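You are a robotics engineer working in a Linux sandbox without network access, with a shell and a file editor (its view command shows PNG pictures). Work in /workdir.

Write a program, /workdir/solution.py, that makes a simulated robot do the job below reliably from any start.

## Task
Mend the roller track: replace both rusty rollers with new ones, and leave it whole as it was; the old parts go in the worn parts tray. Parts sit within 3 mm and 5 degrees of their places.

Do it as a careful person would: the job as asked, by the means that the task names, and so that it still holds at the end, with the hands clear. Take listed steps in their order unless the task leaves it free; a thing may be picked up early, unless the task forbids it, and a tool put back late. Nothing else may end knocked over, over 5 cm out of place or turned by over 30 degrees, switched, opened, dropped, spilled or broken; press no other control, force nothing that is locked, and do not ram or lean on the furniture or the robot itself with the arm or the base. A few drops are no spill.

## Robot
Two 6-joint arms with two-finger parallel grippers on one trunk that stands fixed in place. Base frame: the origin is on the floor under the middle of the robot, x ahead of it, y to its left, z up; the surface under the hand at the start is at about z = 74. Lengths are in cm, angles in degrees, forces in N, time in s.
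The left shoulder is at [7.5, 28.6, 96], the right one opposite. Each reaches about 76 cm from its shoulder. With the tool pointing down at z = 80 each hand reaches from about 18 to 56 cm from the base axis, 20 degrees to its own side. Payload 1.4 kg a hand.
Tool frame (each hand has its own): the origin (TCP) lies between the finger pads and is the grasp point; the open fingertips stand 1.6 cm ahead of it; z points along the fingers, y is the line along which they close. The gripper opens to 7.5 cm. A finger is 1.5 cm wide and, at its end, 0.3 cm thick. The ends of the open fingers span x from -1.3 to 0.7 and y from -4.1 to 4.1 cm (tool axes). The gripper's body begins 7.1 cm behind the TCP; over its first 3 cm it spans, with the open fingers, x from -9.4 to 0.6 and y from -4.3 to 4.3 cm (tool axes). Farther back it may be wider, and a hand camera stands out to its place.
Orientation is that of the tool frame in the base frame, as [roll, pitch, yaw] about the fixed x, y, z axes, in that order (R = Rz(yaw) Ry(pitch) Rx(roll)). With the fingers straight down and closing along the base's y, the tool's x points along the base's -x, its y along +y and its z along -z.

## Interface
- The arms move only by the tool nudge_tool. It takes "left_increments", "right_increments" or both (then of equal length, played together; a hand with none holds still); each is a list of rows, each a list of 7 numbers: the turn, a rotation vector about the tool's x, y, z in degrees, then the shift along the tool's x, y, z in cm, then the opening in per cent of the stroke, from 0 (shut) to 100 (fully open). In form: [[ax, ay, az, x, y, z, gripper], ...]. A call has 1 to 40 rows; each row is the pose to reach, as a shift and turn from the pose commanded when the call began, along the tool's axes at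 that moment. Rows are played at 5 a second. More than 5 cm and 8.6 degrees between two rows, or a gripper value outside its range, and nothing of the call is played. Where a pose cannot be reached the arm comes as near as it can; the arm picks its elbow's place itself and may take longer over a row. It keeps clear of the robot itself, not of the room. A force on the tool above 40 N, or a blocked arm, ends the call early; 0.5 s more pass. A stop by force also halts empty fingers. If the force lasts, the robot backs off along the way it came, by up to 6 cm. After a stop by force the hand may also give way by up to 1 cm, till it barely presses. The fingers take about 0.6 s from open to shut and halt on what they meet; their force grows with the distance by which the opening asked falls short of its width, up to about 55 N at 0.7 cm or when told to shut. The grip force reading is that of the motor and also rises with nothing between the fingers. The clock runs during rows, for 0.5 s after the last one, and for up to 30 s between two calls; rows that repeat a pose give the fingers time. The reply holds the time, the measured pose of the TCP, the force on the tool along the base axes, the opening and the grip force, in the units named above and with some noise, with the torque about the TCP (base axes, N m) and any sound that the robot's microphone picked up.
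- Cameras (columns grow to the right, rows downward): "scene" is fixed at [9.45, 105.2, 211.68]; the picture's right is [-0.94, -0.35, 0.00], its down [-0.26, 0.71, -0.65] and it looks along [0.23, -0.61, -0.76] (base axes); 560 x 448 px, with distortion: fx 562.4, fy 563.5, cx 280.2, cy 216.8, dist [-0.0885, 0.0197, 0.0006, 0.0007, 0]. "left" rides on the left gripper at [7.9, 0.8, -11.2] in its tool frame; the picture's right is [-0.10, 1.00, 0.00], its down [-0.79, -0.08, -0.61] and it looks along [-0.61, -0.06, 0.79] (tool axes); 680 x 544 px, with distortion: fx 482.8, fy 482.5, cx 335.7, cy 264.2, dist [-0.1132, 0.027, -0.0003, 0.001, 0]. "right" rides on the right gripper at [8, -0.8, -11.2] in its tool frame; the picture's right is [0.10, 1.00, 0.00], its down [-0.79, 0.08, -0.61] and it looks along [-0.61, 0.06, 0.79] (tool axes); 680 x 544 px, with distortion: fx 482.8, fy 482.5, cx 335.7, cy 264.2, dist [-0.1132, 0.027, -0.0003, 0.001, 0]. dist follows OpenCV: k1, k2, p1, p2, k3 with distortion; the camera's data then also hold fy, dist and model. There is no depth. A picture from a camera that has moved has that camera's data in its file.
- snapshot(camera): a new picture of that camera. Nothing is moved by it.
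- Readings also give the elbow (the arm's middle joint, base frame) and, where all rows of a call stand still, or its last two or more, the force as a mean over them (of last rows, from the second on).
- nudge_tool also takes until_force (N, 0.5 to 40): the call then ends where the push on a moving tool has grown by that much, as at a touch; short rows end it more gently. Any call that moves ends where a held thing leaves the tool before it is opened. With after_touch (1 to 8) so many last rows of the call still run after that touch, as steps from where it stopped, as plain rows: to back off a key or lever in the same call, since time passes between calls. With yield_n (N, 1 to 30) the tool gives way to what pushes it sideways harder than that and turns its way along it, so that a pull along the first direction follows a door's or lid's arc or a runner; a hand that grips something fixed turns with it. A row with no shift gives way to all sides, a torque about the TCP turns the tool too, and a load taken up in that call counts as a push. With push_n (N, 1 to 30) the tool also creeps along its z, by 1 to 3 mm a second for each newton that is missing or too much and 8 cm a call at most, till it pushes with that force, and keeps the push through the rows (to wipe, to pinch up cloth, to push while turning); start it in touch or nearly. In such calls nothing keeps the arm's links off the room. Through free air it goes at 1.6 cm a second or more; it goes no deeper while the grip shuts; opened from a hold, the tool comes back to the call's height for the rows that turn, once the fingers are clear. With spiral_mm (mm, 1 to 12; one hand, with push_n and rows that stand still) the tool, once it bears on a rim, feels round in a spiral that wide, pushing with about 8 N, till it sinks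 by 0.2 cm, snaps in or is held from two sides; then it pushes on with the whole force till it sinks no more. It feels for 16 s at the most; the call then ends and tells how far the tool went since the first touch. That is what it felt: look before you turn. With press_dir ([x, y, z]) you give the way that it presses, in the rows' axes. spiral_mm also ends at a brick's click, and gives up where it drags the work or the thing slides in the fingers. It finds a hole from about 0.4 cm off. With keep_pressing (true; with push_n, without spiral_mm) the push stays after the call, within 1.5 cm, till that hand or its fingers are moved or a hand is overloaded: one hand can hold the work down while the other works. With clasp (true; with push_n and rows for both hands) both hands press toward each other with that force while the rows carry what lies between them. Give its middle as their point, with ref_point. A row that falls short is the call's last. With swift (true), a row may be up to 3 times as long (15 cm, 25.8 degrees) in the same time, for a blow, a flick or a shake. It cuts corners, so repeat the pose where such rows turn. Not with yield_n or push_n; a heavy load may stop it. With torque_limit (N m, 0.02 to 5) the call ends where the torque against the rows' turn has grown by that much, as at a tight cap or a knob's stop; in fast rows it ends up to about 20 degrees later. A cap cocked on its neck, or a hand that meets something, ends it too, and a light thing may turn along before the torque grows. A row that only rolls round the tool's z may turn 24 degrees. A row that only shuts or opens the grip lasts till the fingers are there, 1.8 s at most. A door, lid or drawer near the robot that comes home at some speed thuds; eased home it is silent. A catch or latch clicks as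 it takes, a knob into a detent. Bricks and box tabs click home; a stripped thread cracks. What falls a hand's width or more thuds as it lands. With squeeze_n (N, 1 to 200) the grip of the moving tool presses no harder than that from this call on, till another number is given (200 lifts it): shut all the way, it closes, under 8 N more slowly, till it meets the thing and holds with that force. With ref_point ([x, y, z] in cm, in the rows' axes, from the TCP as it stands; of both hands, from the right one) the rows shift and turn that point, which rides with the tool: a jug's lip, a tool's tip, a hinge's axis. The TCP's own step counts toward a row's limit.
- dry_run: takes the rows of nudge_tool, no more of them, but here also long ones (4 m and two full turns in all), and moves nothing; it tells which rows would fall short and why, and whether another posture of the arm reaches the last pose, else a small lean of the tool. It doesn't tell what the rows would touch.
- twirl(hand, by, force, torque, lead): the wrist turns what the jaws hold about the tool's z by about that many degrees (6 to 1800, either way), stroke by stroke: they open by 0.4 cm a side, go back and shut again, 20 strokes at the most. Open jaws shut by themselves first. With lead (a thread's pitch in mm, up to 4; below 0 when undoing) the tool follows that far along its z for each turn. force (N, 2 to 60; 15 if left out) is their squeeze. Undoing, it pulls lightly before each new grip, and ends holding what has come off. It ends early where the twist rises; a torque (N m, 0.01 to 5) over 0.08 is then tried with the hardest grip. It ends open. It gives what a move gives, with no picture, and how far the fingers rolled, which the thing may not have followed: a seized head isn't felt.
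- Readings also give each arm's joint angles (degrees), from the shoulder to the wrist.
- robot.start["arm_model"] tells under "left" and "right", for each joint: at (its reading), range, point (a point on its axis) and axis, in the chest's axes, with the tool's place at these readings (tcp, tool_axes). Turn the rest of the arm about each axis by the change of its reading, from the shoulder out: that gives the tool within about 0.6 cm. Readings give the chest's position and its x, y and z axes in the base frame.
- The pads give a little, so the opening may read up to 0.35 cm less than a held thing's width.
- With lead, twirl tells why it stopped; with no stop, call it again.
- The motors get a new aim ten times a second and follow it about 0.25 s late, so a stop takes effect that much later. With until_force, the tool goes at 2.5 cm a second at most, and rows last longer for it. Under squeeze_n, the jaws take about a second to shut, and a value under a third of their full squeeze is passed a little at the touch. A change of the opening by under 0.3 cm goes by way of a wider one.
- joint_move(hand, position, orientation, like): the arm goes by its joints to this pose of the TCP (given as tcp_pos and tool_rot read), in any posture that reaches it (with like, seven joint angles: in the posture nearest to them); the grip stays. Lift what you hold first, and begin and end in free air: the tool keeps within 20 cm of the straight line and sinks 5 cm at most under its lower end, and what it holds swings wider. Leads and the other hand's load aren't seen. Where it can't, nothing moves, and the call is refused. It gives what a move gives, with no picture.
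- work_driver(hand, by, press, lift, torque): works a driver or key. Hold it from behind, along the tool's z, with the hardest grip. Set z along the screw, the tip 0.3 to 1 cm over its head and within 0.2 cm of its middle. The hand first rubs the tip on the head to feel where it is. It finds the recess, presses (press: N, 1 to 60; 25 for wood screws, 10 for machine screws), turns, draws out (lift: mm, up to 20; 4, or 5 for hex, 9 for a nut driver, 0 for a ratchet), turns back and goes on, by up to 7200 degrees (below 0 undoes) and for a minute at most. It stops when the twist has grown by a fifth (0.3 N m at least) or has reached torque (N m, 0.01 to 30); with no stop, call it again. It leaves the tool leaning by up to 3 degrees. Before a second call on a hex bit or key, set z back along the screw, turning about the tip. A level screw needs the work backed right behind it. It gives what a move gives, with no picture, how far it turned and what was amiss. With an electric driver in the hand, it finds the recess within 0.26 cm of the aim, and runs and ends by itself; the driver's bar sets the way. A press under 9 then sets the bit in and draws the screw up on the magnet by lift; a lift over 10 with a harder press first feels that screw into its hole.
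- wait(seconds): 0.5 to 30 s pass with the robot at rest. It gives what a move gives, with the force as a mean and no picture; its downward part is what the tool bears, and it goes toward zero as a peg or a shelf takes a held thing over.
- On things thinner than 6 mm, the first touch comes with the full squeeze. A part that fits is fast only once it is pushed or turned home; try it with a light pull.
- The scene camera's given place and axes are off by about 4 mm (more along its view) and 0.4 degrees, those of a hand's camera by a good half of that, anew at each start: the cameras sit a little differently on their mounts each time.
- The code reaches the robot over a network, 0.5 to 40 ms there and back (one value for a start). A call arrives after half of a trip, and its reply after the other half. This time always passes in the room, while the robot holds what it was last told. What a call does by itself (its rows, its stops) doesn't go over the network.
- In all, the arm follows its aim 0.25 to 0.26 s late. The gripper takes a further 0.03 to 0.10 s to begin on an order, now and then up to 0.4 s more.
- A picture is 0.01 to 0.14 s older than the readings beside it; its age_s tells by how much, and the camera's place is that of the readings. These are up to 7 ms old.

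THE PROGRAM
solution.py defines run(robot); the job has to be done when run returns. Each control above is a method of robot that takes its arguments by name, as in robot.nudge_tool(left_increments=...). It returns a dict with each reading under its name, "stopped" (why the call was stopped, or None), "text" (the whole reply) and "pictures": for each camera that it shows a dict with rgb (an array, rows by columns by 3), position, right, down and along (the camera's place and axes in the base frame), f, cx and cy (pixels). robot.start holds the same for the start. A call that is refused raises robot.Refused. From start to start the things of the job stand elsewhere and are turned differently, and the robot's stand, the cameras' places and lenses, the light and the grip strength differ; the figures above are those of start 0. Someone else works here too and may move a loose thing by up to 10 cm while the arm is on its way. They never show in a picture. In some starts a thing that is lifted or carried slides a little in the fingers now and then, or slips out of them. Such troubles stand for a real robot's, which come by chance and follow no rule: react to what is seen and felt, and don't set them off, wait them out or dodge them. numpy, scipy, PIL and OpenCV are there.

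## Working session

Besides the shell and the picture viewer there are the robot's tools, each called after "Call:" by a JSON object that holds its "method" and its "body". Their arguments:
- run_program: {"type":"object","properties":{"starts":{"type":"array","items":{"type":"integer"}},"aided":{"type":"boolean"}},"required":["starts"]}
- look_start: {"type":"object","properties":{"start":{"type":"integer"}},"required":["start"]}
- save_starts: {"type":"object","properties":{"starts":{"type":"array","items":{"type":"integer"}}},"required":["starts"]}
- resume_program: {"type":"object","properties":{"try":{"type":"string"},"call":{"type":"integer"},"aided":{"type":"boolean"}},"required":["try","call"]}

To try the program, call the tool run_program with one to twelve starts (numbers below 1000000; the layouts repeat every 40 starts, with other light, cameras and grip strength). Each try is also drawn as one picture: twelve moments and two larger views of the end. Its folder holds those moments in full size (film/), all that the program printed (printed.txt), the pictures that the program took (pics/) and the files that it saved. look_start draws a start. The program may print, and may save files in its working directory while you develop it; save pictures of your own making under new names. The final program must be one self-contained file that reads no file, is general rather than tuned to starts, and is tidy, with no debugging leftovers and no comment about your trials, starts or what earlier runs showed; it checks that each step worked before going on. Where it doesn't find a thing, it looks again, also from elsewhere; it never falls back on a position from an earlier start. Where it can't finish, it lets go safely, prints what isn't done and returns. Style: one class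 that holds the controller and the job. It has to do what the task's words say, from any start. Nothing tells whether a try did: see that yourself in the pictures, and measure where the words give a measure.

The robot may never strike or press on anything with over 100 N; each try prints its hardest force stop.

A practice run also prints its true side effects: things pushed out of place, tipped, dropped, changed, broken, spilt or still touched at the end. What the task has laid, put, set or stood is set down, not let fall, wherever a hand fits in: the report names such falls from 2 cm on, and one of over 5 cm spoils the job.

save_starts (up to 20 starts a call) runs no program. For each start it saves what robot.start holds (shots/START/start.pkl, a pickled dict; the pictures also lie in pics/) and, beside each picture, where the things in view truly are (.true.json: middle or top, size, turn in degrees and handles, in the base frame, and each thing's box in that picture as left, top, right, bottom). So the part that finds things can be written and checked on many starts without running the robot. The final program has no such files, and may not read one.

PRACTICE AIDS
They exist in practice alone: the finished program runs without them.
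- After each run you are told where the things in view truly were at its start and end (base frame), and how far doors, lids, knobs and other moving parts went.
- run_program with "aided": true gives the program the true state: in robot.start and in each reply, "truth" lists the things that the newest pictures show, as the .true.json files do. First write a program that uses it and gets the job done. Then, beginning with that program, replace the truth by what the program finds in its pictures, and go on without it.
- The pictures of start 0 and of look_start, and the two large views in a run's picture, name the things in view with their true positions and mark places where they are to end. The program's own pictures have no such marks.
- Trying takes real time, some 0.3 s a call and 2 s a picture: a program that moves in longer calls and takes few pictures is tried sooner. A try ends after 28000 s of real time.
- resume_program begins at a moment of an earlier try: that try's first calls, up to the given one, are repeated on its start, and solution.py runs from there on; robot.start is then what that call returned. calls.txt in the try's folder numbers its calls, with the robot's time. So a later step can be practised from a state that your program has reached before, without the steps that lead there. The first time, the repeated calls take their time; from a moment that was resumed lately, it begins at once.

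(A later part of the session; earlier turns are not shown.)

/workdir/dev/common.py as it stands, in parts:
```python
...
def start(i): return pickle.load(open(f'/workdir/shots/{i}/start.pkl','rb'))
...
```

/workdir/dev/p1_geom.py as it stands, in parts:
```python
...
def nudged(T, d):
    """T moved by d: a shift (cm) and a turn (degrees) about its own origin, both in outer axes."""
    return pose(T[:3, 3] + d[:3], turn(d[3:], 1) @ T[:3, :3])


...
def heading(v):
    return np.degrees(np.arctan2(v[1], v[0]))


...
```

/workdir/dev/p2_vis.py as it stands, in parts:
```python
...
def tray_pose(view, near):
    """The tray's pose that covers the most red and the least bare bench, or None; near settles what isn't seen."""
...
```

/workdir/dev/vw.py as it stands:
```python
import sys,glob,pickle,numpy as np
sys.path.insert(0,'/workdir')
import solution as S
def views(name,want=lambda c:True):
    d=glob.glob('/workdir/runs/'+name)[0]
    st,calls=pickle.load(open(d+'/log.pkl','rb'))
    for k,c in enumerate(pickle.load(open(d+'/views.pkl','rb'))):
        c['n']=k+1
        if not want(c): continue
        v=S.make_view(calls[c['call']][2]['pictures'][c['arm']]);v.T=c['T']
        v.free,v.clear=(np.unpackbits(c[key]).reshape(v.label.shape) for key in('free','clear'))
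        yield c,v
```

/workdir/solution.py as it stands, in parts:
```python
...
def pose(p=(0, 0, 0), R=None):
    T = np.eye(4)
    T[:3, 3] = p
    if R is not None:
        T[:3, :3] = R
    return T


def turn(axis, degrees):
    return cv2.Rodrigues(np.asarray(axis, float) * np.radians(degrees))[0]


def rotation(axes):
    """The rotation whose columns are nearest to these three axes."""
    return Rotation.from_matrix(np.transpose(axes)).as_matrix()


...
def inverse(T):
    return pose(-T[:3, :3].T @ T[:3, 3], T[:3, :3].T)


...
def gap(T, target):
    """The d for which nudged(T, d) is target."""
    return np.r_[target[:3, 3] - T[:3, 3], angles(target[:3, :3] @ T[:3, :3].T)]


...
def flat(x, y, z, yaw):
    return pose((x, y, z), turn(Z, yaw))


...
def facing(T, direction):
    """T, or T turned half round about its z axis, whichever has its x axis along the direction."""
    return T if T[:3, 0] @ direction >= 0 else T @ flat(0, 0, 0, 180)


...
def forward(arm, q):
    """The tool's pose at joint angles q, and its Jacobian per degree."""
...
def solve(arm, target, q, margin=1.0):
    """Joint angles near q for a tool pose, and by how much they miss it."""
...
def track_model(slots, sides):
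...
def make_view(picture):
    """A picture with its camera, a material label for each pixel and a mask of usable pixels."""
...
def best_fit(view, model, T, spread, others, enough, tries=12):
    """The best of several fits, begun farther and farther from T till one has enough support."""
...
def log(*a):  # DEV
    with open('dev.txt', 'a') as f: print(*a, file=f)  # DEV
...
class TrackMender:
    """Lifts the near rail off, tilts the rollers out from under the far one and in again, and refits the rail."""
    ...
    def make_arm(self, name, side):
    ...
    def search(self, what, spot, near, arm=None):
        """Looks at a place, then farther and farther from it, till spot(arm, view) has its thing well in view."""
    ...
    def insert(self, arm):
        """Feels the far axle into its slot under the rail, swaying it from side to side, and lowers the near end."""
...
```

```bash
cd /workdir/dev; cat mv.py mont.py; python3 mv.py 010_start16 3 0.6 4 5 11 12 13 15; python3 - <<'E'
import json,glob
tr=json.load(open(glob.glob('/workdir/shots/16/pics/*scene*.true.json')[0]))['things']
for t in tr: 
    if 'tray' in t['name'] or 'frame' in t['name']: print(t)
E
grep -n "search\|tray\|TROUBLE" ../runs/010_start16/dev.txt | head -30
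```

```text
import sys,glob
from mont import mont
d=glob.glob(f'/workdir/runs/{sys.argv[1]}*')[0]
mont([f'{d}/v{int(n):03d}.jpg' for n in sys.argv[4:]],int(sys.argv[2]),float(sys.argv[3]))
import sys,cv2,numpy as np,glob
def mont(files,cols=3,sc=1.0,out='/workdir/tmp/m.png'):
    ims=[]
    for f in files:
        im=cv2.imread(f) if isinstance(f,str) else f
        im=cv2.resize(im,(int(680*sc),int(544*sc)),interpolation=cv2.INTER_AREA)
        if isinstance(f,str):cv2.putText(im,f.split('/')[-1][:-4],(4,16),0,.5,(0,255,255),1)
        ims.append(im)
    while len(ims)%cols:ims.append(ims[0]*0)
    cv2.imwrite(out,np.vstack([np.hstack(ims[i:i+cols]) for i in range(0,len(ims),cols)]))
if __name__=='__main__':
    d=sys.argv[1];cols=int(sys.argv[2]);sc=float(sys.argv[3])
    mont([glob.glob(f'/workdir/runs/{d}*/pics/{int(n):03d}_*.png')[0] for n in sys.argv[4:]],cols,sc)
{'name': 'track frame', 'centre': [35.4, -12.5, 77.0], 'size': [34.0, 19.8, 6.0], 'yaw': -78.0, 'tilt': 0, 'foot_top_z': [74.0, 79.9], 'box': [268, 149, 359, 258]}
{'name': 'worn parts tray', 'top': [31.1, -48.5, 74.4], 'size': [16.4, 23.4], 'yaw': -90.0}
{'name': 'worn parts tray', 'centre': [31.1, -48.5, 76.0], 'size': [17.0, 24.0, 4.0], 'yaw': -90.0, 'tilt': 0, 'foot_top_z': [74.0, 78.0], 'box': [299, 103, 386, 145]}
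7:search the track 1 (42, -6) [ 35.34 -11.29  74.  ]
13:search the track 2 [ 35.34 -11.29] [ 35.38 -11.58  74.  ]
20:search the track 3 [ 35.38 -11.58] [ 35.38 -11.58  74.  ]
23:  tray 4 [-4.42  2.56  0.46 -0.55 -0.55  1.04] sup 0.75 56 [0.06 0.06 0.13 0.81 0.75 0.42]
24:search the tray 4 (42, -40) [ 30.99 -52.1   74.46]
26:  tray 5 [ 0.27 -0.59  0.55 -0.05 -2.4  -3.16] sup 0.74 93 [0.03 0.03 0.08 0.89 0.39 0.2 ]
27:search the tray 5 [ 30.99 -52.1 ] [ 29.19 -52.93  74.55]
28:rust in tray 0.0 0
58:  tray 11 [ 0.02 -0.32  0.01 -0.    0.01  0.02] sup 0.41 23 [0.87 0.04 0.16 0.98 0.92 0.35]
60:  tray 12 [-0.23 -0.54 -0.03  0.23 -0.55 -5.28] sup 0.62 48 [0.03 0.1  0.17 0.93 0.67 0.4 ]
61:search the tray 12 [ 29.19 -52.93] [ 30.65 -54.94  73.97]
64:  tray 13 [ 0.11  1.37 -0.23  0.11 -0.49 -4.05] sup 0.22 14 [0.98 0.4  0.36 1.   0.94 1.17]
66:  tray 14 [ 0.21 -0.15 -1.14  0.63 -0.19 -3.26] sup 0.53 40 [0.05 0.09 0.1  0.9  0.83 0.57]
67:search the tray 14 [ 30.65 -54.94] [ 30.27 -55.38  72.86]
70:  tray 15 [ 1.78 -0.54 -0.45  0.11 -1.45 -5.29] sup 0.30 17 [0.62 0.34 0.31 0.99 0.89 1.26]
72:  tray 16 [-0.32 -0.1  -1.23  0.49 -0.77 -3.54] sup 0.55 43 [0.05 0.08 0.1  0.9  0.81 0.54]
73:search the tray 16 [ 30.27 -55.38] [ 30.3  -55.36  72.77]
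76:  tray 17 [ 1.64 -0.53 -0.41  0.14 -1.33 -4.66] sup 0.32 18 [0.61 0.33 0.3  0.99 0.89 1.22]
78:  tray 18 [-0.24 -0.1  -1.22  0.58 -0.7   0.47] sup 0.55 42 [0.04 0.08 0.1  0.91 0.8  0.53]
79:search the tray 18 [ 30.3  -55.36] [ 30.23 -55.39  72.78]
80:TROUBLE the tray cannot be made out
83:  tray 19 [ 1.58 -0.57 -0.38  0.14 -1.33 -4.63] sup 0.29 16 [0.63 0.35 0.31 0.99 0.89 1.26]
85:search the tray 20 [ 30.23 -55.39] None
87:  tray 21 [-1.17 -0.15 -0.98 -0.65 -0.44 -1.79] sup 0.67 42 [0.07 0.08 0.19 0.95 0.92 0.56]
88:search the tray 21 (28, -55) [ 30.16 -55.27  73.02]
91:  tray 22 [ 1.8  -0.34 -0.48  0.17 -1.05 -2.83] sup 0.29 16 [0.45 0.24 0.23 0.98 0.89 1.16]
93:search the tray 23 [ 30.16 -55.27] None
95:search the tray 24 (28, -55) None
97:search the tray 25 (46, -55) None
99:  tray 26 [ 1.6   0.29 -0.11  0.75  0.01 -2.38] sup 0.73 46 [0.43 0.09 0.39 0.94 1.   0.23]
```

View /workdir/tmp/m.png

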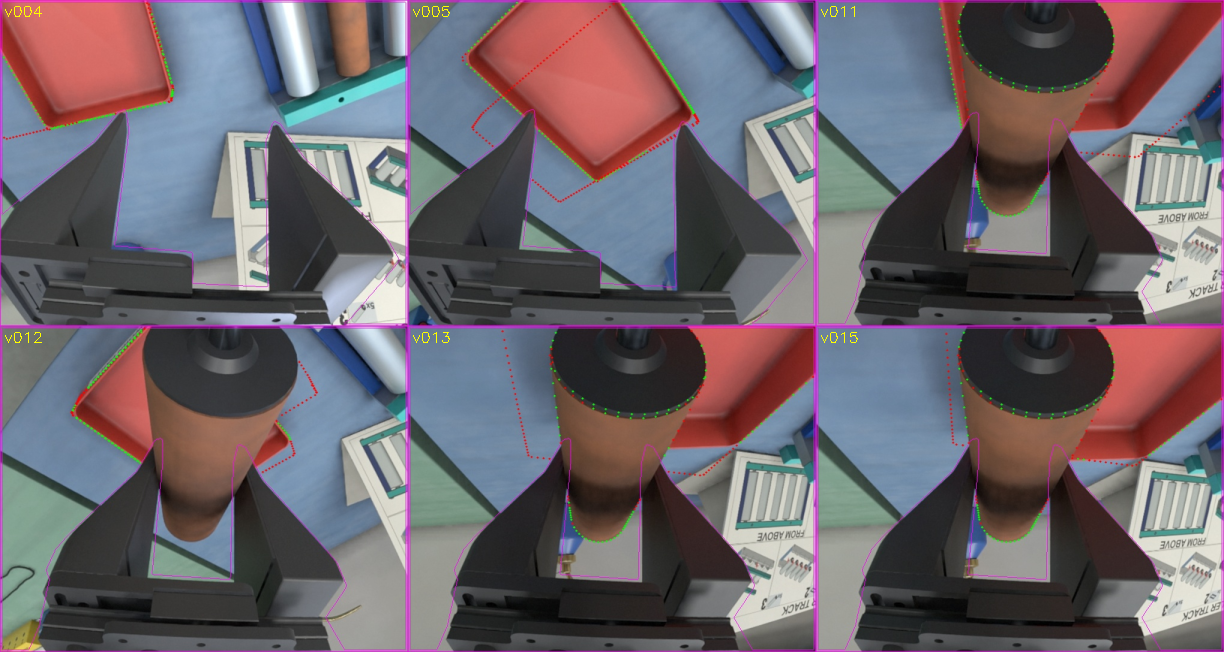

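```bash
cd /workdir/dev; cat > t25.py <<'E'
import sys,glob,pickle,json,re,numpy as np
sys.path.insert(0,'/workdir')
import solution as S
from types import SimpleNamespace
from scipy.optimize import least_squares
def data(d):
    n=int(re.search(r'start(\d+)',d).group(1))%40
    tr=json.load(open(glob.glob(f'/workdir/shots/{n}/pics/*scene*.true.json')[0]))['things']
    f=[t for t in tr if t['name']=='track frame'][0]
    TT=S.flat(f['centre'][0],f['centre'][1],74,f['yaw'])
    st,calls=pickle.load(open(d+'/log.pkl','rb'))
    m=S.TrackMender.__new__(S.TrackMender);m.reading=dict(st);S.log=lambda *a:None
    arms={'left':m.make_arm('left',1),'right':m.make_arm('right',-1)}
    rows=[]
    for k,c in enumerate(pickle.load(open(d+'/views.pkl','rb'))):
        if 'see_track' in c['by'] or ('look_over' in c['by'] and np.abs(c['T']-c['tool']@S.inverse(arms[c['arm']].mount)@arms[c['arm']].lens).max()>1e-6):
            if c['track'] is None: continue
            a=arms[c['arm']]
            j=c['call']
            while 'right_joint angles' not in calls[j][2]: j-=1
            q=np.array(calls[j][2][c['arm']+'_joint angles'])[a.joints]
            p=calls[c['call']][2]['pictures'][c['arm']]
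            read=S.pose(p['position'],S.rotation([p[x] for x in('right','down','along')]))@S.inverse(a.lens)@a.mount
            true=S.facing(TT,c['track'][:3,0])@S.inverse(c['track'])@c['T']@S.inverse(a.lens)@a.mount
            rows.append(dict(n=k+1,arm=c['arm'],q=q,read=read,true=true,load=c['load'] is not None,J=S.forward(a,q)[1]))
    return rows
if __name__=='__main__':
    R={d:data(d) for d in sorted(glob.glob('/workdir/runs/010*'))}
    pickle.dump(R,open('/workdir/tmp/err.pkl','wb'))
    for d in list(R)[:4]:
        print(d)
        for r in R[d][:14]:
            e=S.gap(r['read'],r['true'])
            print(r['n'],r['arm'][0],int(r['load']),r['q'].round(0),e.round(1),'tool',(r['read'][:3,:3].T@e[3:]).round(1),'dq',np.linalg.solve(r['J'],e).round(1))
E
python3 t25.py
```

```text
/workdir/runs/010_start14
2 r 0 [32. 18. 90. 56. 90.  0.] [-0.4  0.6  0.8  2.3 -3.1 -5.6] tool [ 1.1 -3.8  5.5] dq [ 0.9 -3.8  3.6 -3.6  1.4  6.4]
3 l 0 [37. 23. 83. 54. 89. -0.] [ 0.5  0.4 -0.1  2.5 -0.5 -2.2] tool [-1.5  1.2  2.8] dq [ 0.   1.7 -2.4  1.9  1.5 -2.8]
6 r 0 [ 31.  36.  80.  58.  73. -60.] [-0.4  0.3  0.6  0.6 -2.5 -5.8] tool [ 4.1 -0.8  4.7] dq [ 0.9 -4.   5.3 -5.7  1.4  6.8]
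7 r 0 [ 30.  38.  86.  50.  72. -61.] [-0.5  0.5  0.6  0.6 -2.3 -5.4] tool [ 4.  -0.7  4.3] dq [ 1.1 -3.8  5.  -5.6  1.4  6.7]
15 r 0 [ 42.  49.  67.  39. 111.  34.] [-0.4  0.9  0.9  4.4 -3.2 -5.2] tool [-0.7 -3.2  6.7] dq [ 1.  -3.5  5.2 -4.7  1.7  6.6]
16 r 0 [ 41.  55.  65.  36. 112.  33.] [-0.6  1.   0.9  4.3 -3.6 -4.9] tool [-0.8 -3.4  6.6] dq [ 1.3 -4.   6.4 -5.5  1.7  6.6]
19 r 0 [ 26.  43.  77.  37. 104.  19.] [-0.3  0.7  1.   3.2 -4.  -5.4] tool [-0.2 -3.7  6.4] dq [ 0.8 -4.3  6.  -5.2  1.4  6.3]
20 r 0 [ 26.  43.  86.  28. 103.  20.] [-0.3  0.6  1.   3.2 -4.1 -5.5] tool [-0.2 -3.9  6.4] dq [ 0.7 -4.2  5.9 -5.3  1.4  6.3]
/workdir/runs/010_start15
2 r 0 [14. 18. 85. 68. 91.  0.] [0.7 0.2 0.2 1.3 0.4 2.8] tool [-1.8  0.  -2.5] dq [-0.5  1.6 -2.7  1.1 -1.9 -3. ]
3 l 0 [48. 35. 74. 41. 90.  0.] [-0.2 -1.6  0.5 -2.  -3.2  1.5] tool [-1.7 -3.6 -0.7] dq [ 2.1 -1.1  1.8 -4.3  2.7  2.5]
7 r 0 [  8.  24.  97.  58.  71. -88.] [ 0.2  0.5  0.3  2.  -0.3  2.4] tool [-0.3 -2.  -2.5] dq [-0.2  0.2 -0.8  1.  -2.  -2.8]
8 r 0 [  8.  28. 100.  52.  72. -89.] [ 0.2  0.5  0.3  2.1 -0.3  2.4] tool [-0.2 -2.  -2.5] dq [-0.3  0.1 -0.7  0.9 -2.  -2.8]
10 r 0 [ 23.  34.  91.  27. 100.  14.] [ 0.2 -0.3  0.1  0.   0.7  3.1] tool [-1.6  0.6 -2.7] dq [-0.9  0.1 -0.6  0.6 -2.1 -3.4]
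11 r 0 [24. 37. 97. 17. 99. 16.] [ 0.2 -0.4  0.1 -0.2  0.7  3. ] tool [-1.4  0.7 -2.7] dq [-1.   0.1 -0.6  0.6 -2.1 -3.5]
14 r 0 [  7.  28. 101.  20.  90.   1.] [ 0.1 -0.2  0.2  0.2  0.2  3. ] tool [-1.8  0.1 -2.5] dq [-0.7  0.1 -0.8  0.7 -2.1 -3.1]
15 r 0 [  6.  34. 102.  14.  90.   0.] [ 0.1 -0.1  0.3  0.4  0.   3.3] tool [-2.  -0.  -2.7] dq [-0.6 -0.1 -0.4  0.5 -2.3 -3.2]
29 r 1 [ 6. 36. 85. 43. 91.  0.] [ 0.2 -0.2  0.2  0.9  0.1  2.8] tool [-1.7  0.  -2.4] dq [-0.6  0.3 -0.9  0.6 -1.9 -3. ]
30 r 1 [ 7. 40. 91. 33. 91. -0.] [ 0.2 -0.3  0.2  1.1  0.3  2.7] tool [-1.9  0.1 -2.3] dq [-0.9  0.3 -1.   0.8 -2.1 -3.1]
31 r 1 [ 6. 45. 83. 36. 91. -0.] [ 0.2 -0.1  0.1  1.   0.2  3. ] tool [-1.8 -0.  -2.6] dq [-0.6  0.2 -0.7  0.5 -2.  -3.1]
32 r 1 [  6.  39. 103.   8.  91.   0.] [ 0.2 -0.1  0.2  0.4  0.3  3.1] tool [-1.9  0.2 -2.5] dq [-0.7  0.1 -0.8  0.9 -2.3 -3.1]
33 r 0 [ 6. 32. 99. 19. 91. -0.] [ 0.1 -0.1  0.2  0.3  0.1  3.1] tool [-1.9  0.1 -2.6] dq [-0.6  0.1 -0.6  0.6 -2.2 -3.1]
41 r 1 [23. 40. 79. 45. 95. 16.] [ 0.2 -0.3  0.1  0.5  0.7  2.9] tool [-1.5  0.7 -2.6] dq [-0.7  0.3 -0.8  0.6 -1.8 -3.3]
/workdir/runs/010_start16
2 r 0 [33.  6. 95. 74. 91.  1.] [ 0.  -1.2 -0.1 -2.1  5.1 -0.4] tool [-1.   5.4  0.4] dq [-2.5  3.7 -3.4  5.1 -1.3 -2. ]
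3 l 0 [54. 31. 67. 72. 90. -0.] [ 0.2  0.3 -0.3  0.5 -0.2  0.2] tool [-0.5  0.3 -0.1] dq [-0.3 -0.1  0.7 -0.4  0.4 -0.1]
6 r 0 [ 28.  -8. 134.  43.  71. -73.] [-0.2 -1.2 -0.6 -2.1  5.3 -0.3] tool [-5.2  1.   2.3] dq [-3.   4.4 -3.   5.2 -1.1 -2.6]
7 r 0 [ 29.  -3. 138.  34.  71. -73.] [-0.1 -1.3 -0.5 -2.1  5.2 -0.2] tool [-5.1  0.9  2.1] dq [-3.1  4.2 -3.3  5.7 -1.2 -2.9]
9 r 0 [ 47.  12. 124.  13. 108.  30.] [ 0.5 -1.8 -1.3 -3.4  4.7  0.4] tool [ 1.7  5.3 -1.6] dq [-3.4  2.8 -2.3  4.3 -2.9 -2.9]
10 r 0 [ 48.  16. 127.   7. 108.  32.] [ 0.6 -1.9 -1.2 -3.5  4.4  0.4] tool [ 2.   5.  -1.6] dq [-3.5  2.5 -2.3  4.4 -2.8 -3.1]
/workdir/runs/010_start17
2 l 0 [44. 26. 74. 70. 90.  0.] [ 0.5 -0.6 -0.4  1.8 -2.8 -4.2] tool [-2.5 -0.8  4.7] dq [ 1.6  1.1 -0.7 -1.2  2.8 -3.1]
4 r 0 [ 42.  15. 110.  38.  78. -36.] [-0.1 -0.5 -0.2 -0.5  0.8 -2.1] tool [0.1 0.7 2.2] dq [-0.5  0.   0.4  0.1  0.3  1.7]
5 r 0 [ 42.  19. 114.  30.  78. -36.] [-0.  -0.5 -0.2 -0.5  0.8 -2.1] tool [0.1 0.6 2.2] dq [-0.6  0.1  0.3  0.1  0.3  1.5]
7 r 0 [ 46.  44.  73.  45. 115.  54.] [ 0.2 -0.2 -0.3  0.1  0.8 -1.6] tool [0.9 0.8 1.3] dq [-0.5  1.  -1.3  1.4 -0.3  1.4]
8 r 0 [ 46.  46.  79.  37. 115.  53.] [ 0.2 -0.2 -0.3  0.1  0.7 -1.6] tool [0.9 0.7 1.3] dq [-0.4  0.9 -1.1  1.3 -0.1  1.4]
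11 r 0 [ 34.  21. 110.  27. 111.  42.] [ 0.1 -0.2 -0.1  0.4  0.7 -1.9] tool [0.7 0.7 1.7] dq [-0.5  0.6 -0.7  1.1 -0.1  1.6]
12 r 0 [ 35.  25. 115.  18. 112.  42.] [ 0.1 -0.3 -0.1  0.4  0.5 -1.8] tool [0.7 0.6 1.7] dq [-0.5  0.3 -0.4  0.8 -0.1  1.5]
18 l 1 [50. 56. 48. 63. 98. 41.] [ 0.2 -0.4 -0.6  2.2 -2.6 -4.3] tool [-1.4 -2.   4.9] dq [ 1.2  1.9 -2.1 -0.2  2.6 -3.8]
19 l 1 [50. 57. 58. 52. 98. 41.] [ 0.4 -0.3 -0.6  2.2 -2.5 -4.1] tool [-1.4 -2.   4.7] dq [ 1.   1.9 -2.4  0.   2.6 -3.8]
20 l 1 [49. 64. 47. 57. 97. 39.] [ 0.2 -0.5 -0.6  2.4 -2.5 -4.3] tool [-1.5 -1.9  5. ] dq [ 1.3  2.3 -3.1  0.4  2.7 -3.7]
21 l 1 [ 51.  55.  71.  32. 106.  40.] [ 0.3 -0.4 -0.4  3.1 -2.5 -3.5] tool [-1.4 -1.8  4.8] dq [ 1.1  1.9 -2.4  0.3  2.7 -3.9]
22 l 0 [ 51.  50.  66.  42. 106.  40.] [ 0.3 -0.4 -0.4  2.9 -2.6 -3.5] tool [-1.3 -2.   4.7] dq [ 1.1  1.7 -1.9 -0.2  2.7 -3.8]
27 l 1 [34. 53. 57. 72. 86. 24.] [ 0.4 -0.3 -0.8  1.5 -2.3 -4.9] tool [-2.2 -1.8  4.9] dq [ 1.3  1.3 -1.1 -1.   2.7 -3.5]
28 l 1 [34. 57. 59. 66. 87. 26.] [ 0.5 -0.2 -0.8  1.2 -2.2 -4.9] tool [-1.9 -1.8  4.9] dq [ 1.1  1.3 -1.1 -1.1  2.5 -3.7]
```

```bash
cd /workdir/dev; sed -i "s/rows.append(dict(n=k+1,arm=c\['arm'\],q=q,read=read,true=true,/rows.append(dict(n=k+1,arm=c['arm'],q=q,read=read,true=true,mine=c['T']@S.inverse(a.lens)@a.mount,/" t25.py; python3 t25.py >/dev/null; cat > t26.py <<'E'
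import pickle,sys,numpy as np
sys.path.insert(0,'/workdir')
import solution as S
R=pickle.load(open('/workdir/tmp/err.pkl','rb'))
res={k:[] for k in('outer','dq mine','dq true','dq reg')}
for d,rows in R.items():
    for arm in('left','right'):
        rr=[r for r in rows if r['arm']==arm]
        for a in rr[::2]:
            for b in rr[1::2]:
                if np.abs(a['q']-b['q'])[[0,5]].max()<25: continue
                for name,key in(('outer','mine'),('dq mine','mine'),('dq true','true'),('dq reg','mine')):
                    ea,eb=S.gap(a['read'],a[key]),S.gap(b['read'],b[key])
                    if name=='outer': p=ea
                    elif name=='dq reg':
                        W=np.diag([1,1,1,1,1,1.]); J=a['J']; N=np.diag([.5,.5,.5,.05,.05,.05])**2
                        dq=9*J.T@np.linalg.solve(9*J@J.T+N,ea); p=b['J']@dq+(ea-J@dq)
                    else: p=b['J']@np.linalg.solve(a['J'],ea)
                    e=eb-p
                    res[name].append([np.linalg.norm(e[:2]),abs(e[2]),np.linalg.norm(e[3:5]),abs(e[5])])
for k,v in res.items(): print(k,len(v),'rms',np.sqrt((np.array(v)**2).mean(0)),'max',np.max(v,0))
E
python3 t26.py
```

```text
outer 308 rms [0.75 0.3  1.28 0.38] max [1.84 1.22 3.89 1.04]
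dq mine 308 rms [0.77 0.29 1.08 0.28] max [1.83 1.   3.91 0.71]
dq true 308 rms [0.59 0.27 0.7  0.29] max [1.33 1.03 2.55 0.8 ]
dq reg 308 rms [0.74 0.24 1.07 0.28] max [1.76 0.78 3.77 0.72]
```

```bash
cd /workdir/dev; cat > t27.py <<'E'
from vw import *
import json,re
S.log=lambda *a:None
R=pickle.load(open('/workdir/tmp/err.pkl','rb'))
for d,rows in R.items():
    n=int(re.search(r'start(\d+)',d).group(1))%40
    tr=json.load(open((glob.glob(f'/workdir/shots/{n}/pics/*scene*.true.json'))[0]))['things']
    top=[a for a in tr if 'top' in a][0];P=top['top'];yaw=top['yaw']
    st,calls=pickle.load(open(d+'/log.pkl','rb'))
    m=S.TrackMender.__new__(S.TrackMender);m.reading=dict(st);a=m.make_arm('right',-1)
    out=[]
    vs=list(views(d.split('/')[-1],lambda c:c['arm']=='right' and ('discard' in c['by'] or 'look_over' in c['by'] and c['tool'][1,3]<-28)))[:4]
    for key in('outer','mine','true'):
      near=None;out.append('\n   '+key)
      for c,v in vs:
        prev=[r for r in rows if r['arm']=='right' and r['n']<c['n']]
        if not prev: continue
        r=prev[-1];j=c['call']
        while 'right_joint angles' not in calls[j][2]: j-=1
        q=np.array(calls[j][2]['right_joint angles'])[a.joints]
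        p=calls[c['call']][2]['pictures'][c['arm']]
        read=S.pose(p['position'],S.rotation([p[x] for x in('right','down','along')]))@S.inverse(a.lens)@a.mount
        e=S.gap(r['read'],r['mine']) if key=='outer' else S.forward(a,q)[1]@np.linalg.solve(r['J'],S.gap(r['read'],r[key]))
        v.T=S.nudged(read,e)@S.inverse(a.mount)@a.lens
        T=S.tray_pose(v,near)
        if T is None: out.append('%d:None'%c['n']);continue
        near=T;out.append('%d:%s%s(%.1f,%.1f,%d)'%(c['n'],'n' if 'discard' in c['by'] else 'F','L' if c['load'] else '',T[0,3]-P[0],T[1,3]-P[1],(S.heading(T[:3,0])-yaw)%180-90))
    print(d[-7:],*out)
E
python3 t27.py
```

```text
start14 
   outer 4:F(-1.5,3.5,6) 5:F(-0.5,2.0,6) 17:nL(-1.5,2.0,6) 18:F(-1.5,5.0,6) 
   mine 4:F(-1.5,2.5,6) 5:F(0.0,1.5,6) 17:nL(-4.0,2.5,6) 18:F(-2.0,2.0,6) 
   true 4:F(-1.5,1.0,0) 5:F(-0.5,0.5,0) 17:nL(-3.0,2.0,0) 18:F(-2.0,0.5,0)
start15 
   outer 4:F(-2.2,-0.4,-1) 5:F(-1.2,-0.4,-1) 12:nL(-0.7,-0.9,-4) 13:F(-0.7,-1.4,-1) 
   mine 4:F(-1.7,-0.4,-1) 5:F(-0.7,-0.4,-1) 12:nL(-1.2,-0.9,-4) 13:F(-1.2,-1.4,-1) 
   true 4:F(0.3,0.1,2) 5:F(0.3,-0.4,2) 12:nL(-0.7,-0.4,-1) 13:F(-0.7,0.1,2)
start16 
   outer 4:F(0.4,-3.5,3) 5:F(-2.1,-4.5,3) 11:None 12:FL(-1.6,-6.0,6) 
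   mine 4:F(-0.6,-1.0,3) 5:F(-1.1,-2.0,3) 11:nL(-1.6,-3.0,0) 12:FL(-1.1,-2.5,0) 
   true 4:F(-1.1,-2.0,3) 5:F(-2.1,-2.0,0) 11:nL(-2.1,-3.5,3) 12:FL(-1.6,-2.0,3)
start17 
   outer 9:nL(-1.4,0.1,1) 10:F(-0.4,0.1,4) 13:nL(0.1,-0.4,1) 
   mine 9:nL(-0.4,0.1,1) 10:F(0.1,0.6,4) 13:nL(0.6,-0.9,1) 
   true 9:nL(-0.4,-0.4,-2) 10:F(-0.4,-0.4,1) 13:nL(-0.4,-0.9,1)
start18 
   outer 4:F(-0.4,-2.1,0) 5:F(-1.4,-2.6,0) 
   mine 4:F(0.1,-0.6,0) 5:F(0.1,-1.1,0) 
   true 4:F(-0.9,-0.6,0) 5:F(-0.9,-0.6,0)
start19 
   outer 4:F(-0.7,1.3,2) 5:F(-0.2,0.8,2) 11:nL(-0.7,0.3,5) 12:F(-1.2,1.8,2) 
   mine 4:F(-1.2,1.3,5) 5:F(-0.2,0.3,2) 11:nL(-1.2,0.8,2) 12:F(-0.7,1.3,2) 
   true 4:F(-1.2,0.3,2) 5:F(-0.2,0.3,2) 11:nL(-0.7,0.3,2) 12:F(-0.7,0.8,2)
start20 
   outer 12:nL(0.7,1.4,4) 13:F(-0.8,1.9,1) 
   mine 12:nL(0.2,0.9,1) 13:F(-0.3,0.9,1) 
   true 12:nL(-0.3,1.4,-2) 13:F(-0.8,0.9,1)
start21 
   outer 10:nL(-1.8,-1.8,-2) 11:F(-1.3,-1.8,1) 
   mine 10:nL(-1.8,-1.3,-2) 11:F(-1.3,-0.8,1) 
   true 10:nL(-0.8,-1.8,1) 11:F(-0.3,-0.8,1)
start22 
   outer 4:F(-0.6,1.7,0) 5:F(-0.1,0.7,0) 11:nL(1.4,0.7,3) 12:F(-0.1,1.7,0) 
   mine 4:F(-1.1,1.2,3) 5:F(0.9,0.2,0) 11:nL(2.9,0.2,3) 12:F(0.4,1.2,0) 
   true 4:F(-1.6,1.2,0) 5:F(0.9,0.2,0) 11:nL(2.9,0.2,3) 12:F(0.4,0.7,0)
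_start4 
   outer 4:F(-1.3,1.1,-1) 5:F(-0.3,0.1,-1) 11:nL(-0.3,-0.9,-1) 12:F(-0.3,-0.9,2) 
   mine 4:F(-1.3,1.1,-1) 5:F(-0.3,0.1,-1) 11:nL(-0.3,-0.9,-1) 12:F(-0.8,-0.4,-1) 
   true 4:F(-0.3,0.6,-1) 5:F(-0.3,0.1,-1) 11:nL(-0.3,-0.9,-1) 12:F(-0.3,-0.4,2)
_start6 
   outer 11:nL(-0.4,-0.6,-9) 12:F(0.6,-3.1,-3) 15:nL(0.1,-1.1,-3) 
   mine 11:nL(-0.9,-1.1,-6) 12:F(-1.4,-1.6,-3) 15:nL(-0.4,-0.6,-3) 
   true 11:nL(-1.4,-0.6,-3) 12:F(-0.9,-0.6,0) 15:nL(-0.4,-0.6,0)
_start8 
   outer 9:nL(2.2,2.0,5) 10:F(0.2,2.0,-1) 13:nL(-0.3,1.5,-4) 
   mine 9:nL(-2.8,1.5,-4) 10:F(-2.3,1.0,-1) 13:nL(-1.3,1.0,-1) 
   true 9:nL(-2.3,1.5,-1) 10:F(-2.3,1.5,2) 13:nL(-1.3,1.0,2)
```

```bash
cd /workdir/dev; cat > t26.py <<'E'
import pickle,sys,numpy as np
sys.path.insert(0,'/workdir')
import solution as S
R=pickle.load(open('/workdir/tmp/err.pkl','rb'))
def pred(name,a,b,ea,side):
    J=a['J']
    if name=='outer': return ea
    if name=='dq': return b['J']@np.linalg.solve(J,ea)
    if name.startswith('reg'):
        s=float(name[3:]);N=np.diag([s,s,s,.001,.001,.001])**2;P=np.diag([1,1,1,9,9,9.])
        dq=P@J.T@np.linalg.solve(J@P@J.T+N,ea); return b['J']@dq+(ea-J@dq)
    dq=np.r_[0,0,0,np.linalg.solve(J[3:,3:],ea[3:])];r=ea-J@dq
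    if name=='wrist rot': r[:3]=S.turn(J[3:,0],b['q'][0]-a['q'][0])@r[:3]
    return b['J']@dq+r
for lim in(25,50):
 for key in('mine','true'):
  for name in('outer','dq','wrist','wrist rot','reg.3','reg.7'):
    v=[]
    for d,rows in R.items():
     for arm in('left','right'):
        rr=[r for r in rows if r['arm']==arm]
        for a in rr:
            for b in rr:
                if np.abs(a['q']-b['q'])[[0,5]].max()<lim: continue
                ea,eb=S.gap(a['read'],a[key]),S.gap(b['read'],b[key])
                e=eb-pred(name,a,b,ea,arm)
                v.append([np.linalg.norm(e[:2]),abs(e[2]),np.linalg.norm(e[3:5]),abs(e[5])])
    print(lim,key,name,len(v),'rms',np.sqrt((np.array(v)**2).mean(0)),'max',np.max(v,0))
E
python3 t26.py
```

```text
25 mine outer 1206 rms [0.76 0.3  1.29 0.38] max [1.84 1.22 3.92 1.07]
25 mine dq 1206 rms [0.78 0.31 1.08 0.3 ] max [2.83 1.92 4.26 1.02]
25 mine wrist 1206 rms [0.73 0.18 1.2  0.3 ] max [1.68 0.58 3.71 1.03]
25 mine wrist rot 1206 rms [0.77 0.18 1.2  0.3 ] max [1.92 0.58 3.71 1.03]
25 mine reg.3 1206 rms [0.73 0.2  1.08 0.29] max [1.97 0.72 3.99 1.03]
25 mine reg.7 1206 rms [0.72 0.18 1.12 0.3 ] max [1.79 0.64 3.66 1.03]
25 true outer 1206 rms [0.56 0.3  1.29 0.38] max [1.14 1.22 3.92 1.07]
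25 true dq 1206 rms [0.6  0.28 0.71 0.29] max [2.24 1.64 2.63 0.8 ]
25 true wrist 1206 rms [0.48 0.18 0.62 0.26] max [1.15 0.59 1.67 0.79]
25 true wrist rot 1206 rms [0.51 0.18 0.62 0.26] max [1.17 0.59 1.67 0.79]
25 true reg.3 1206 rms [0.54 0.21 0.62 0.28] max [1.21 0.73 2.26 0.8 ]
25 true reg.7 1206 rms [0.5  0.18 0.57 0.27] max [1.16 0.66 1.77 0.79]
50 mine outer 968 rms [0.79 0.3  1.41 0.38] max [1.84 0.91 3.92 1.04]
50 mine dq 968 rms [0.79 0.3  1.15 0.31] max [2.12 0.96 4.26 1.02]
50 mine wrist 968 rms [0.77 0.19 1.3  0.32] max [1.68 0.58 3.71 1.03]
50 mine wrist rot 968 rms [0.79 0.19 1.3  0.32] max [1.92 0.58 3.71 1.03]
50 mine reg.3 968 rms [0.76 0.21 1.16 0.31] max [1.97 0.69 3.99 1.03]
50 mine reg.7 968 rms [0.75 0.18 1.2  0.31] max [1.79 0.64 3.66 1.03]
50 true outer 968 rms [0.58 0.3  1.41 0.38] max [1.14 0.91 3.92 1.04]
50 true dq 968 rms [0.62 0.27 0.74 0.3 ] max [1.33 0.91 2.63 0.8 ]
50 true wrist 968 rms [0.5  0.19 0.67 0.26] max [1.15 0.59 1.67 0.79]
50 true wrist rot 968 rms [0.52 0.19 0.67 0.26] max [1.17 0.59 1.67 0.79]
50 true reg.3 968 rms [0.55 0.21 0.66 0.28] max [1.21 0.72 2.26 0.8 ]
50 true reg.7 968 rms [0.52 0.19 0.61 0.27] max [1.16 0.66 1.77 0.79]
```

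```bash
cd /workdir/dev; cat > t28.py <<'E'
import sys,glob,pickle,json,re,numpy as np
sys.path.insert(0,'/workdir')
import solution as S
S.log=lambda *a:None
for d in sorted(glob.glob('/workdir/runs/010*')):
    n=int(re.search(r'start(\d+)',d).group(1))%40
    tr=json.load(open(glob.glob(f'/workdir/shots/{n}/pics/*scene*.true.json')[0]))['things']
    f=[t for t in tr if t['name']=='track frame'][0]
    st,calls=pickle.load(open(d+'/log.pkl','rb'))
    cs=[c for c in pickle.load(open(d+'/views.pkl','rb')) if c['slots']]
    track,slots=cs[0]['track'],cs[0]['slots']
    TT=S.facing(S.flat(f['centre'][0],f['centre'][1],74,f['yaw']),track[:3,0])
    out=[d[-7:],S.gap(track,TT)[[0,1,5]]]
    pics=[st['pictures']['scene']]+[r['pictures']['scene'] for nm,kw,r in calls if nm=='snapshot' and kw['camera']=='scene'][:1]
    for p in pics:
        v=S.make_view(p)
        fo=S.best_fit(v,S.track_model(slots,(-1,1)),track,np.array([2,2,.4,.4,.4,4]),(),0.6,8) if 1 else None
        out+=['| %.2f %d'%(fo.support,fo.count),S.gap(fo.T,TT)[[0,1,5]]]
    print(*out)
E
sed -i 's/        marks = getattr(view, .marks., \[\])  # DEV/        marks = getattr(view, "marks", [])  # DEV/' /dev/null; python3 t28.py
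```

```text
start14 [ 0.13 -0.29 -5.55] | 0.56 963 [-0.48  1.24  0.24] | 0.60 1025 [-0.47  1.17  0.18]
start15 [0.06 0.53 2.87] | 0.45 763 [0.38 0.32 0.69] | 0.62 1050 [0.17 0.62 0.7 ]
start16 [ 0.02 -0.92 -0.24] | 0.50 787 [0.31 1.03 0.37] | 0.38 695 [0.24 1.08 0.72]
start17 [ 0.21 -0.5  -2.24] | 0.54 717 [ 0.44  0.84 -0.14] | 0.43 567 [ 0.47  0.81 -0.31]
start18 [-0.08 -0.91  0.76] | 0.51 684 [1.19 0.64 0.01] | 0.57 769 [1.43 0.36 0.34]
start19 [ 0.09  0.04 -2.22] | 0.49 850 [0.43 0.03 0.8 ] | 0.69 1184 [ 0.65 -0.1   0.96]
start20 [-0.3   0.45 -2.16] | 0.52 613 [-1.12  1.04  0.09] | 0.51 605 [-1.03  0.88 -0.31]
start21 [0.39 0.2  0.87] | 0.55 944 [-0.06  0.01  0.39] | 0.41 703 [-0.02 -0.01  0.27]
start22 [ 0.01  0.03 -1.01] | 0.68 1230 [-0.33  0.82  0.2 ] | 0.70 1250 [-0.33  0.82  0.19]
_start4 [0.3  0.26 0.4 ] | 0.46 713 [ 0.33 -0.42 -0.51] | 0.47 722 [ 0.29 -0.52 -0.55]
_start6 [-0.18 -0.16  3.46] | 0.59 733 [ 0.84  0.6  -0.26] | 0.47 574 [ 0.78  0.63 -0.35]
_start8 [-0.26  0.53  1.02] | 0.58 960 [0.35 0.11 0.17] | 0.60 986 [0.36 0.13 0.13]sed: couldn't edit /dev/null: not a regular file
```

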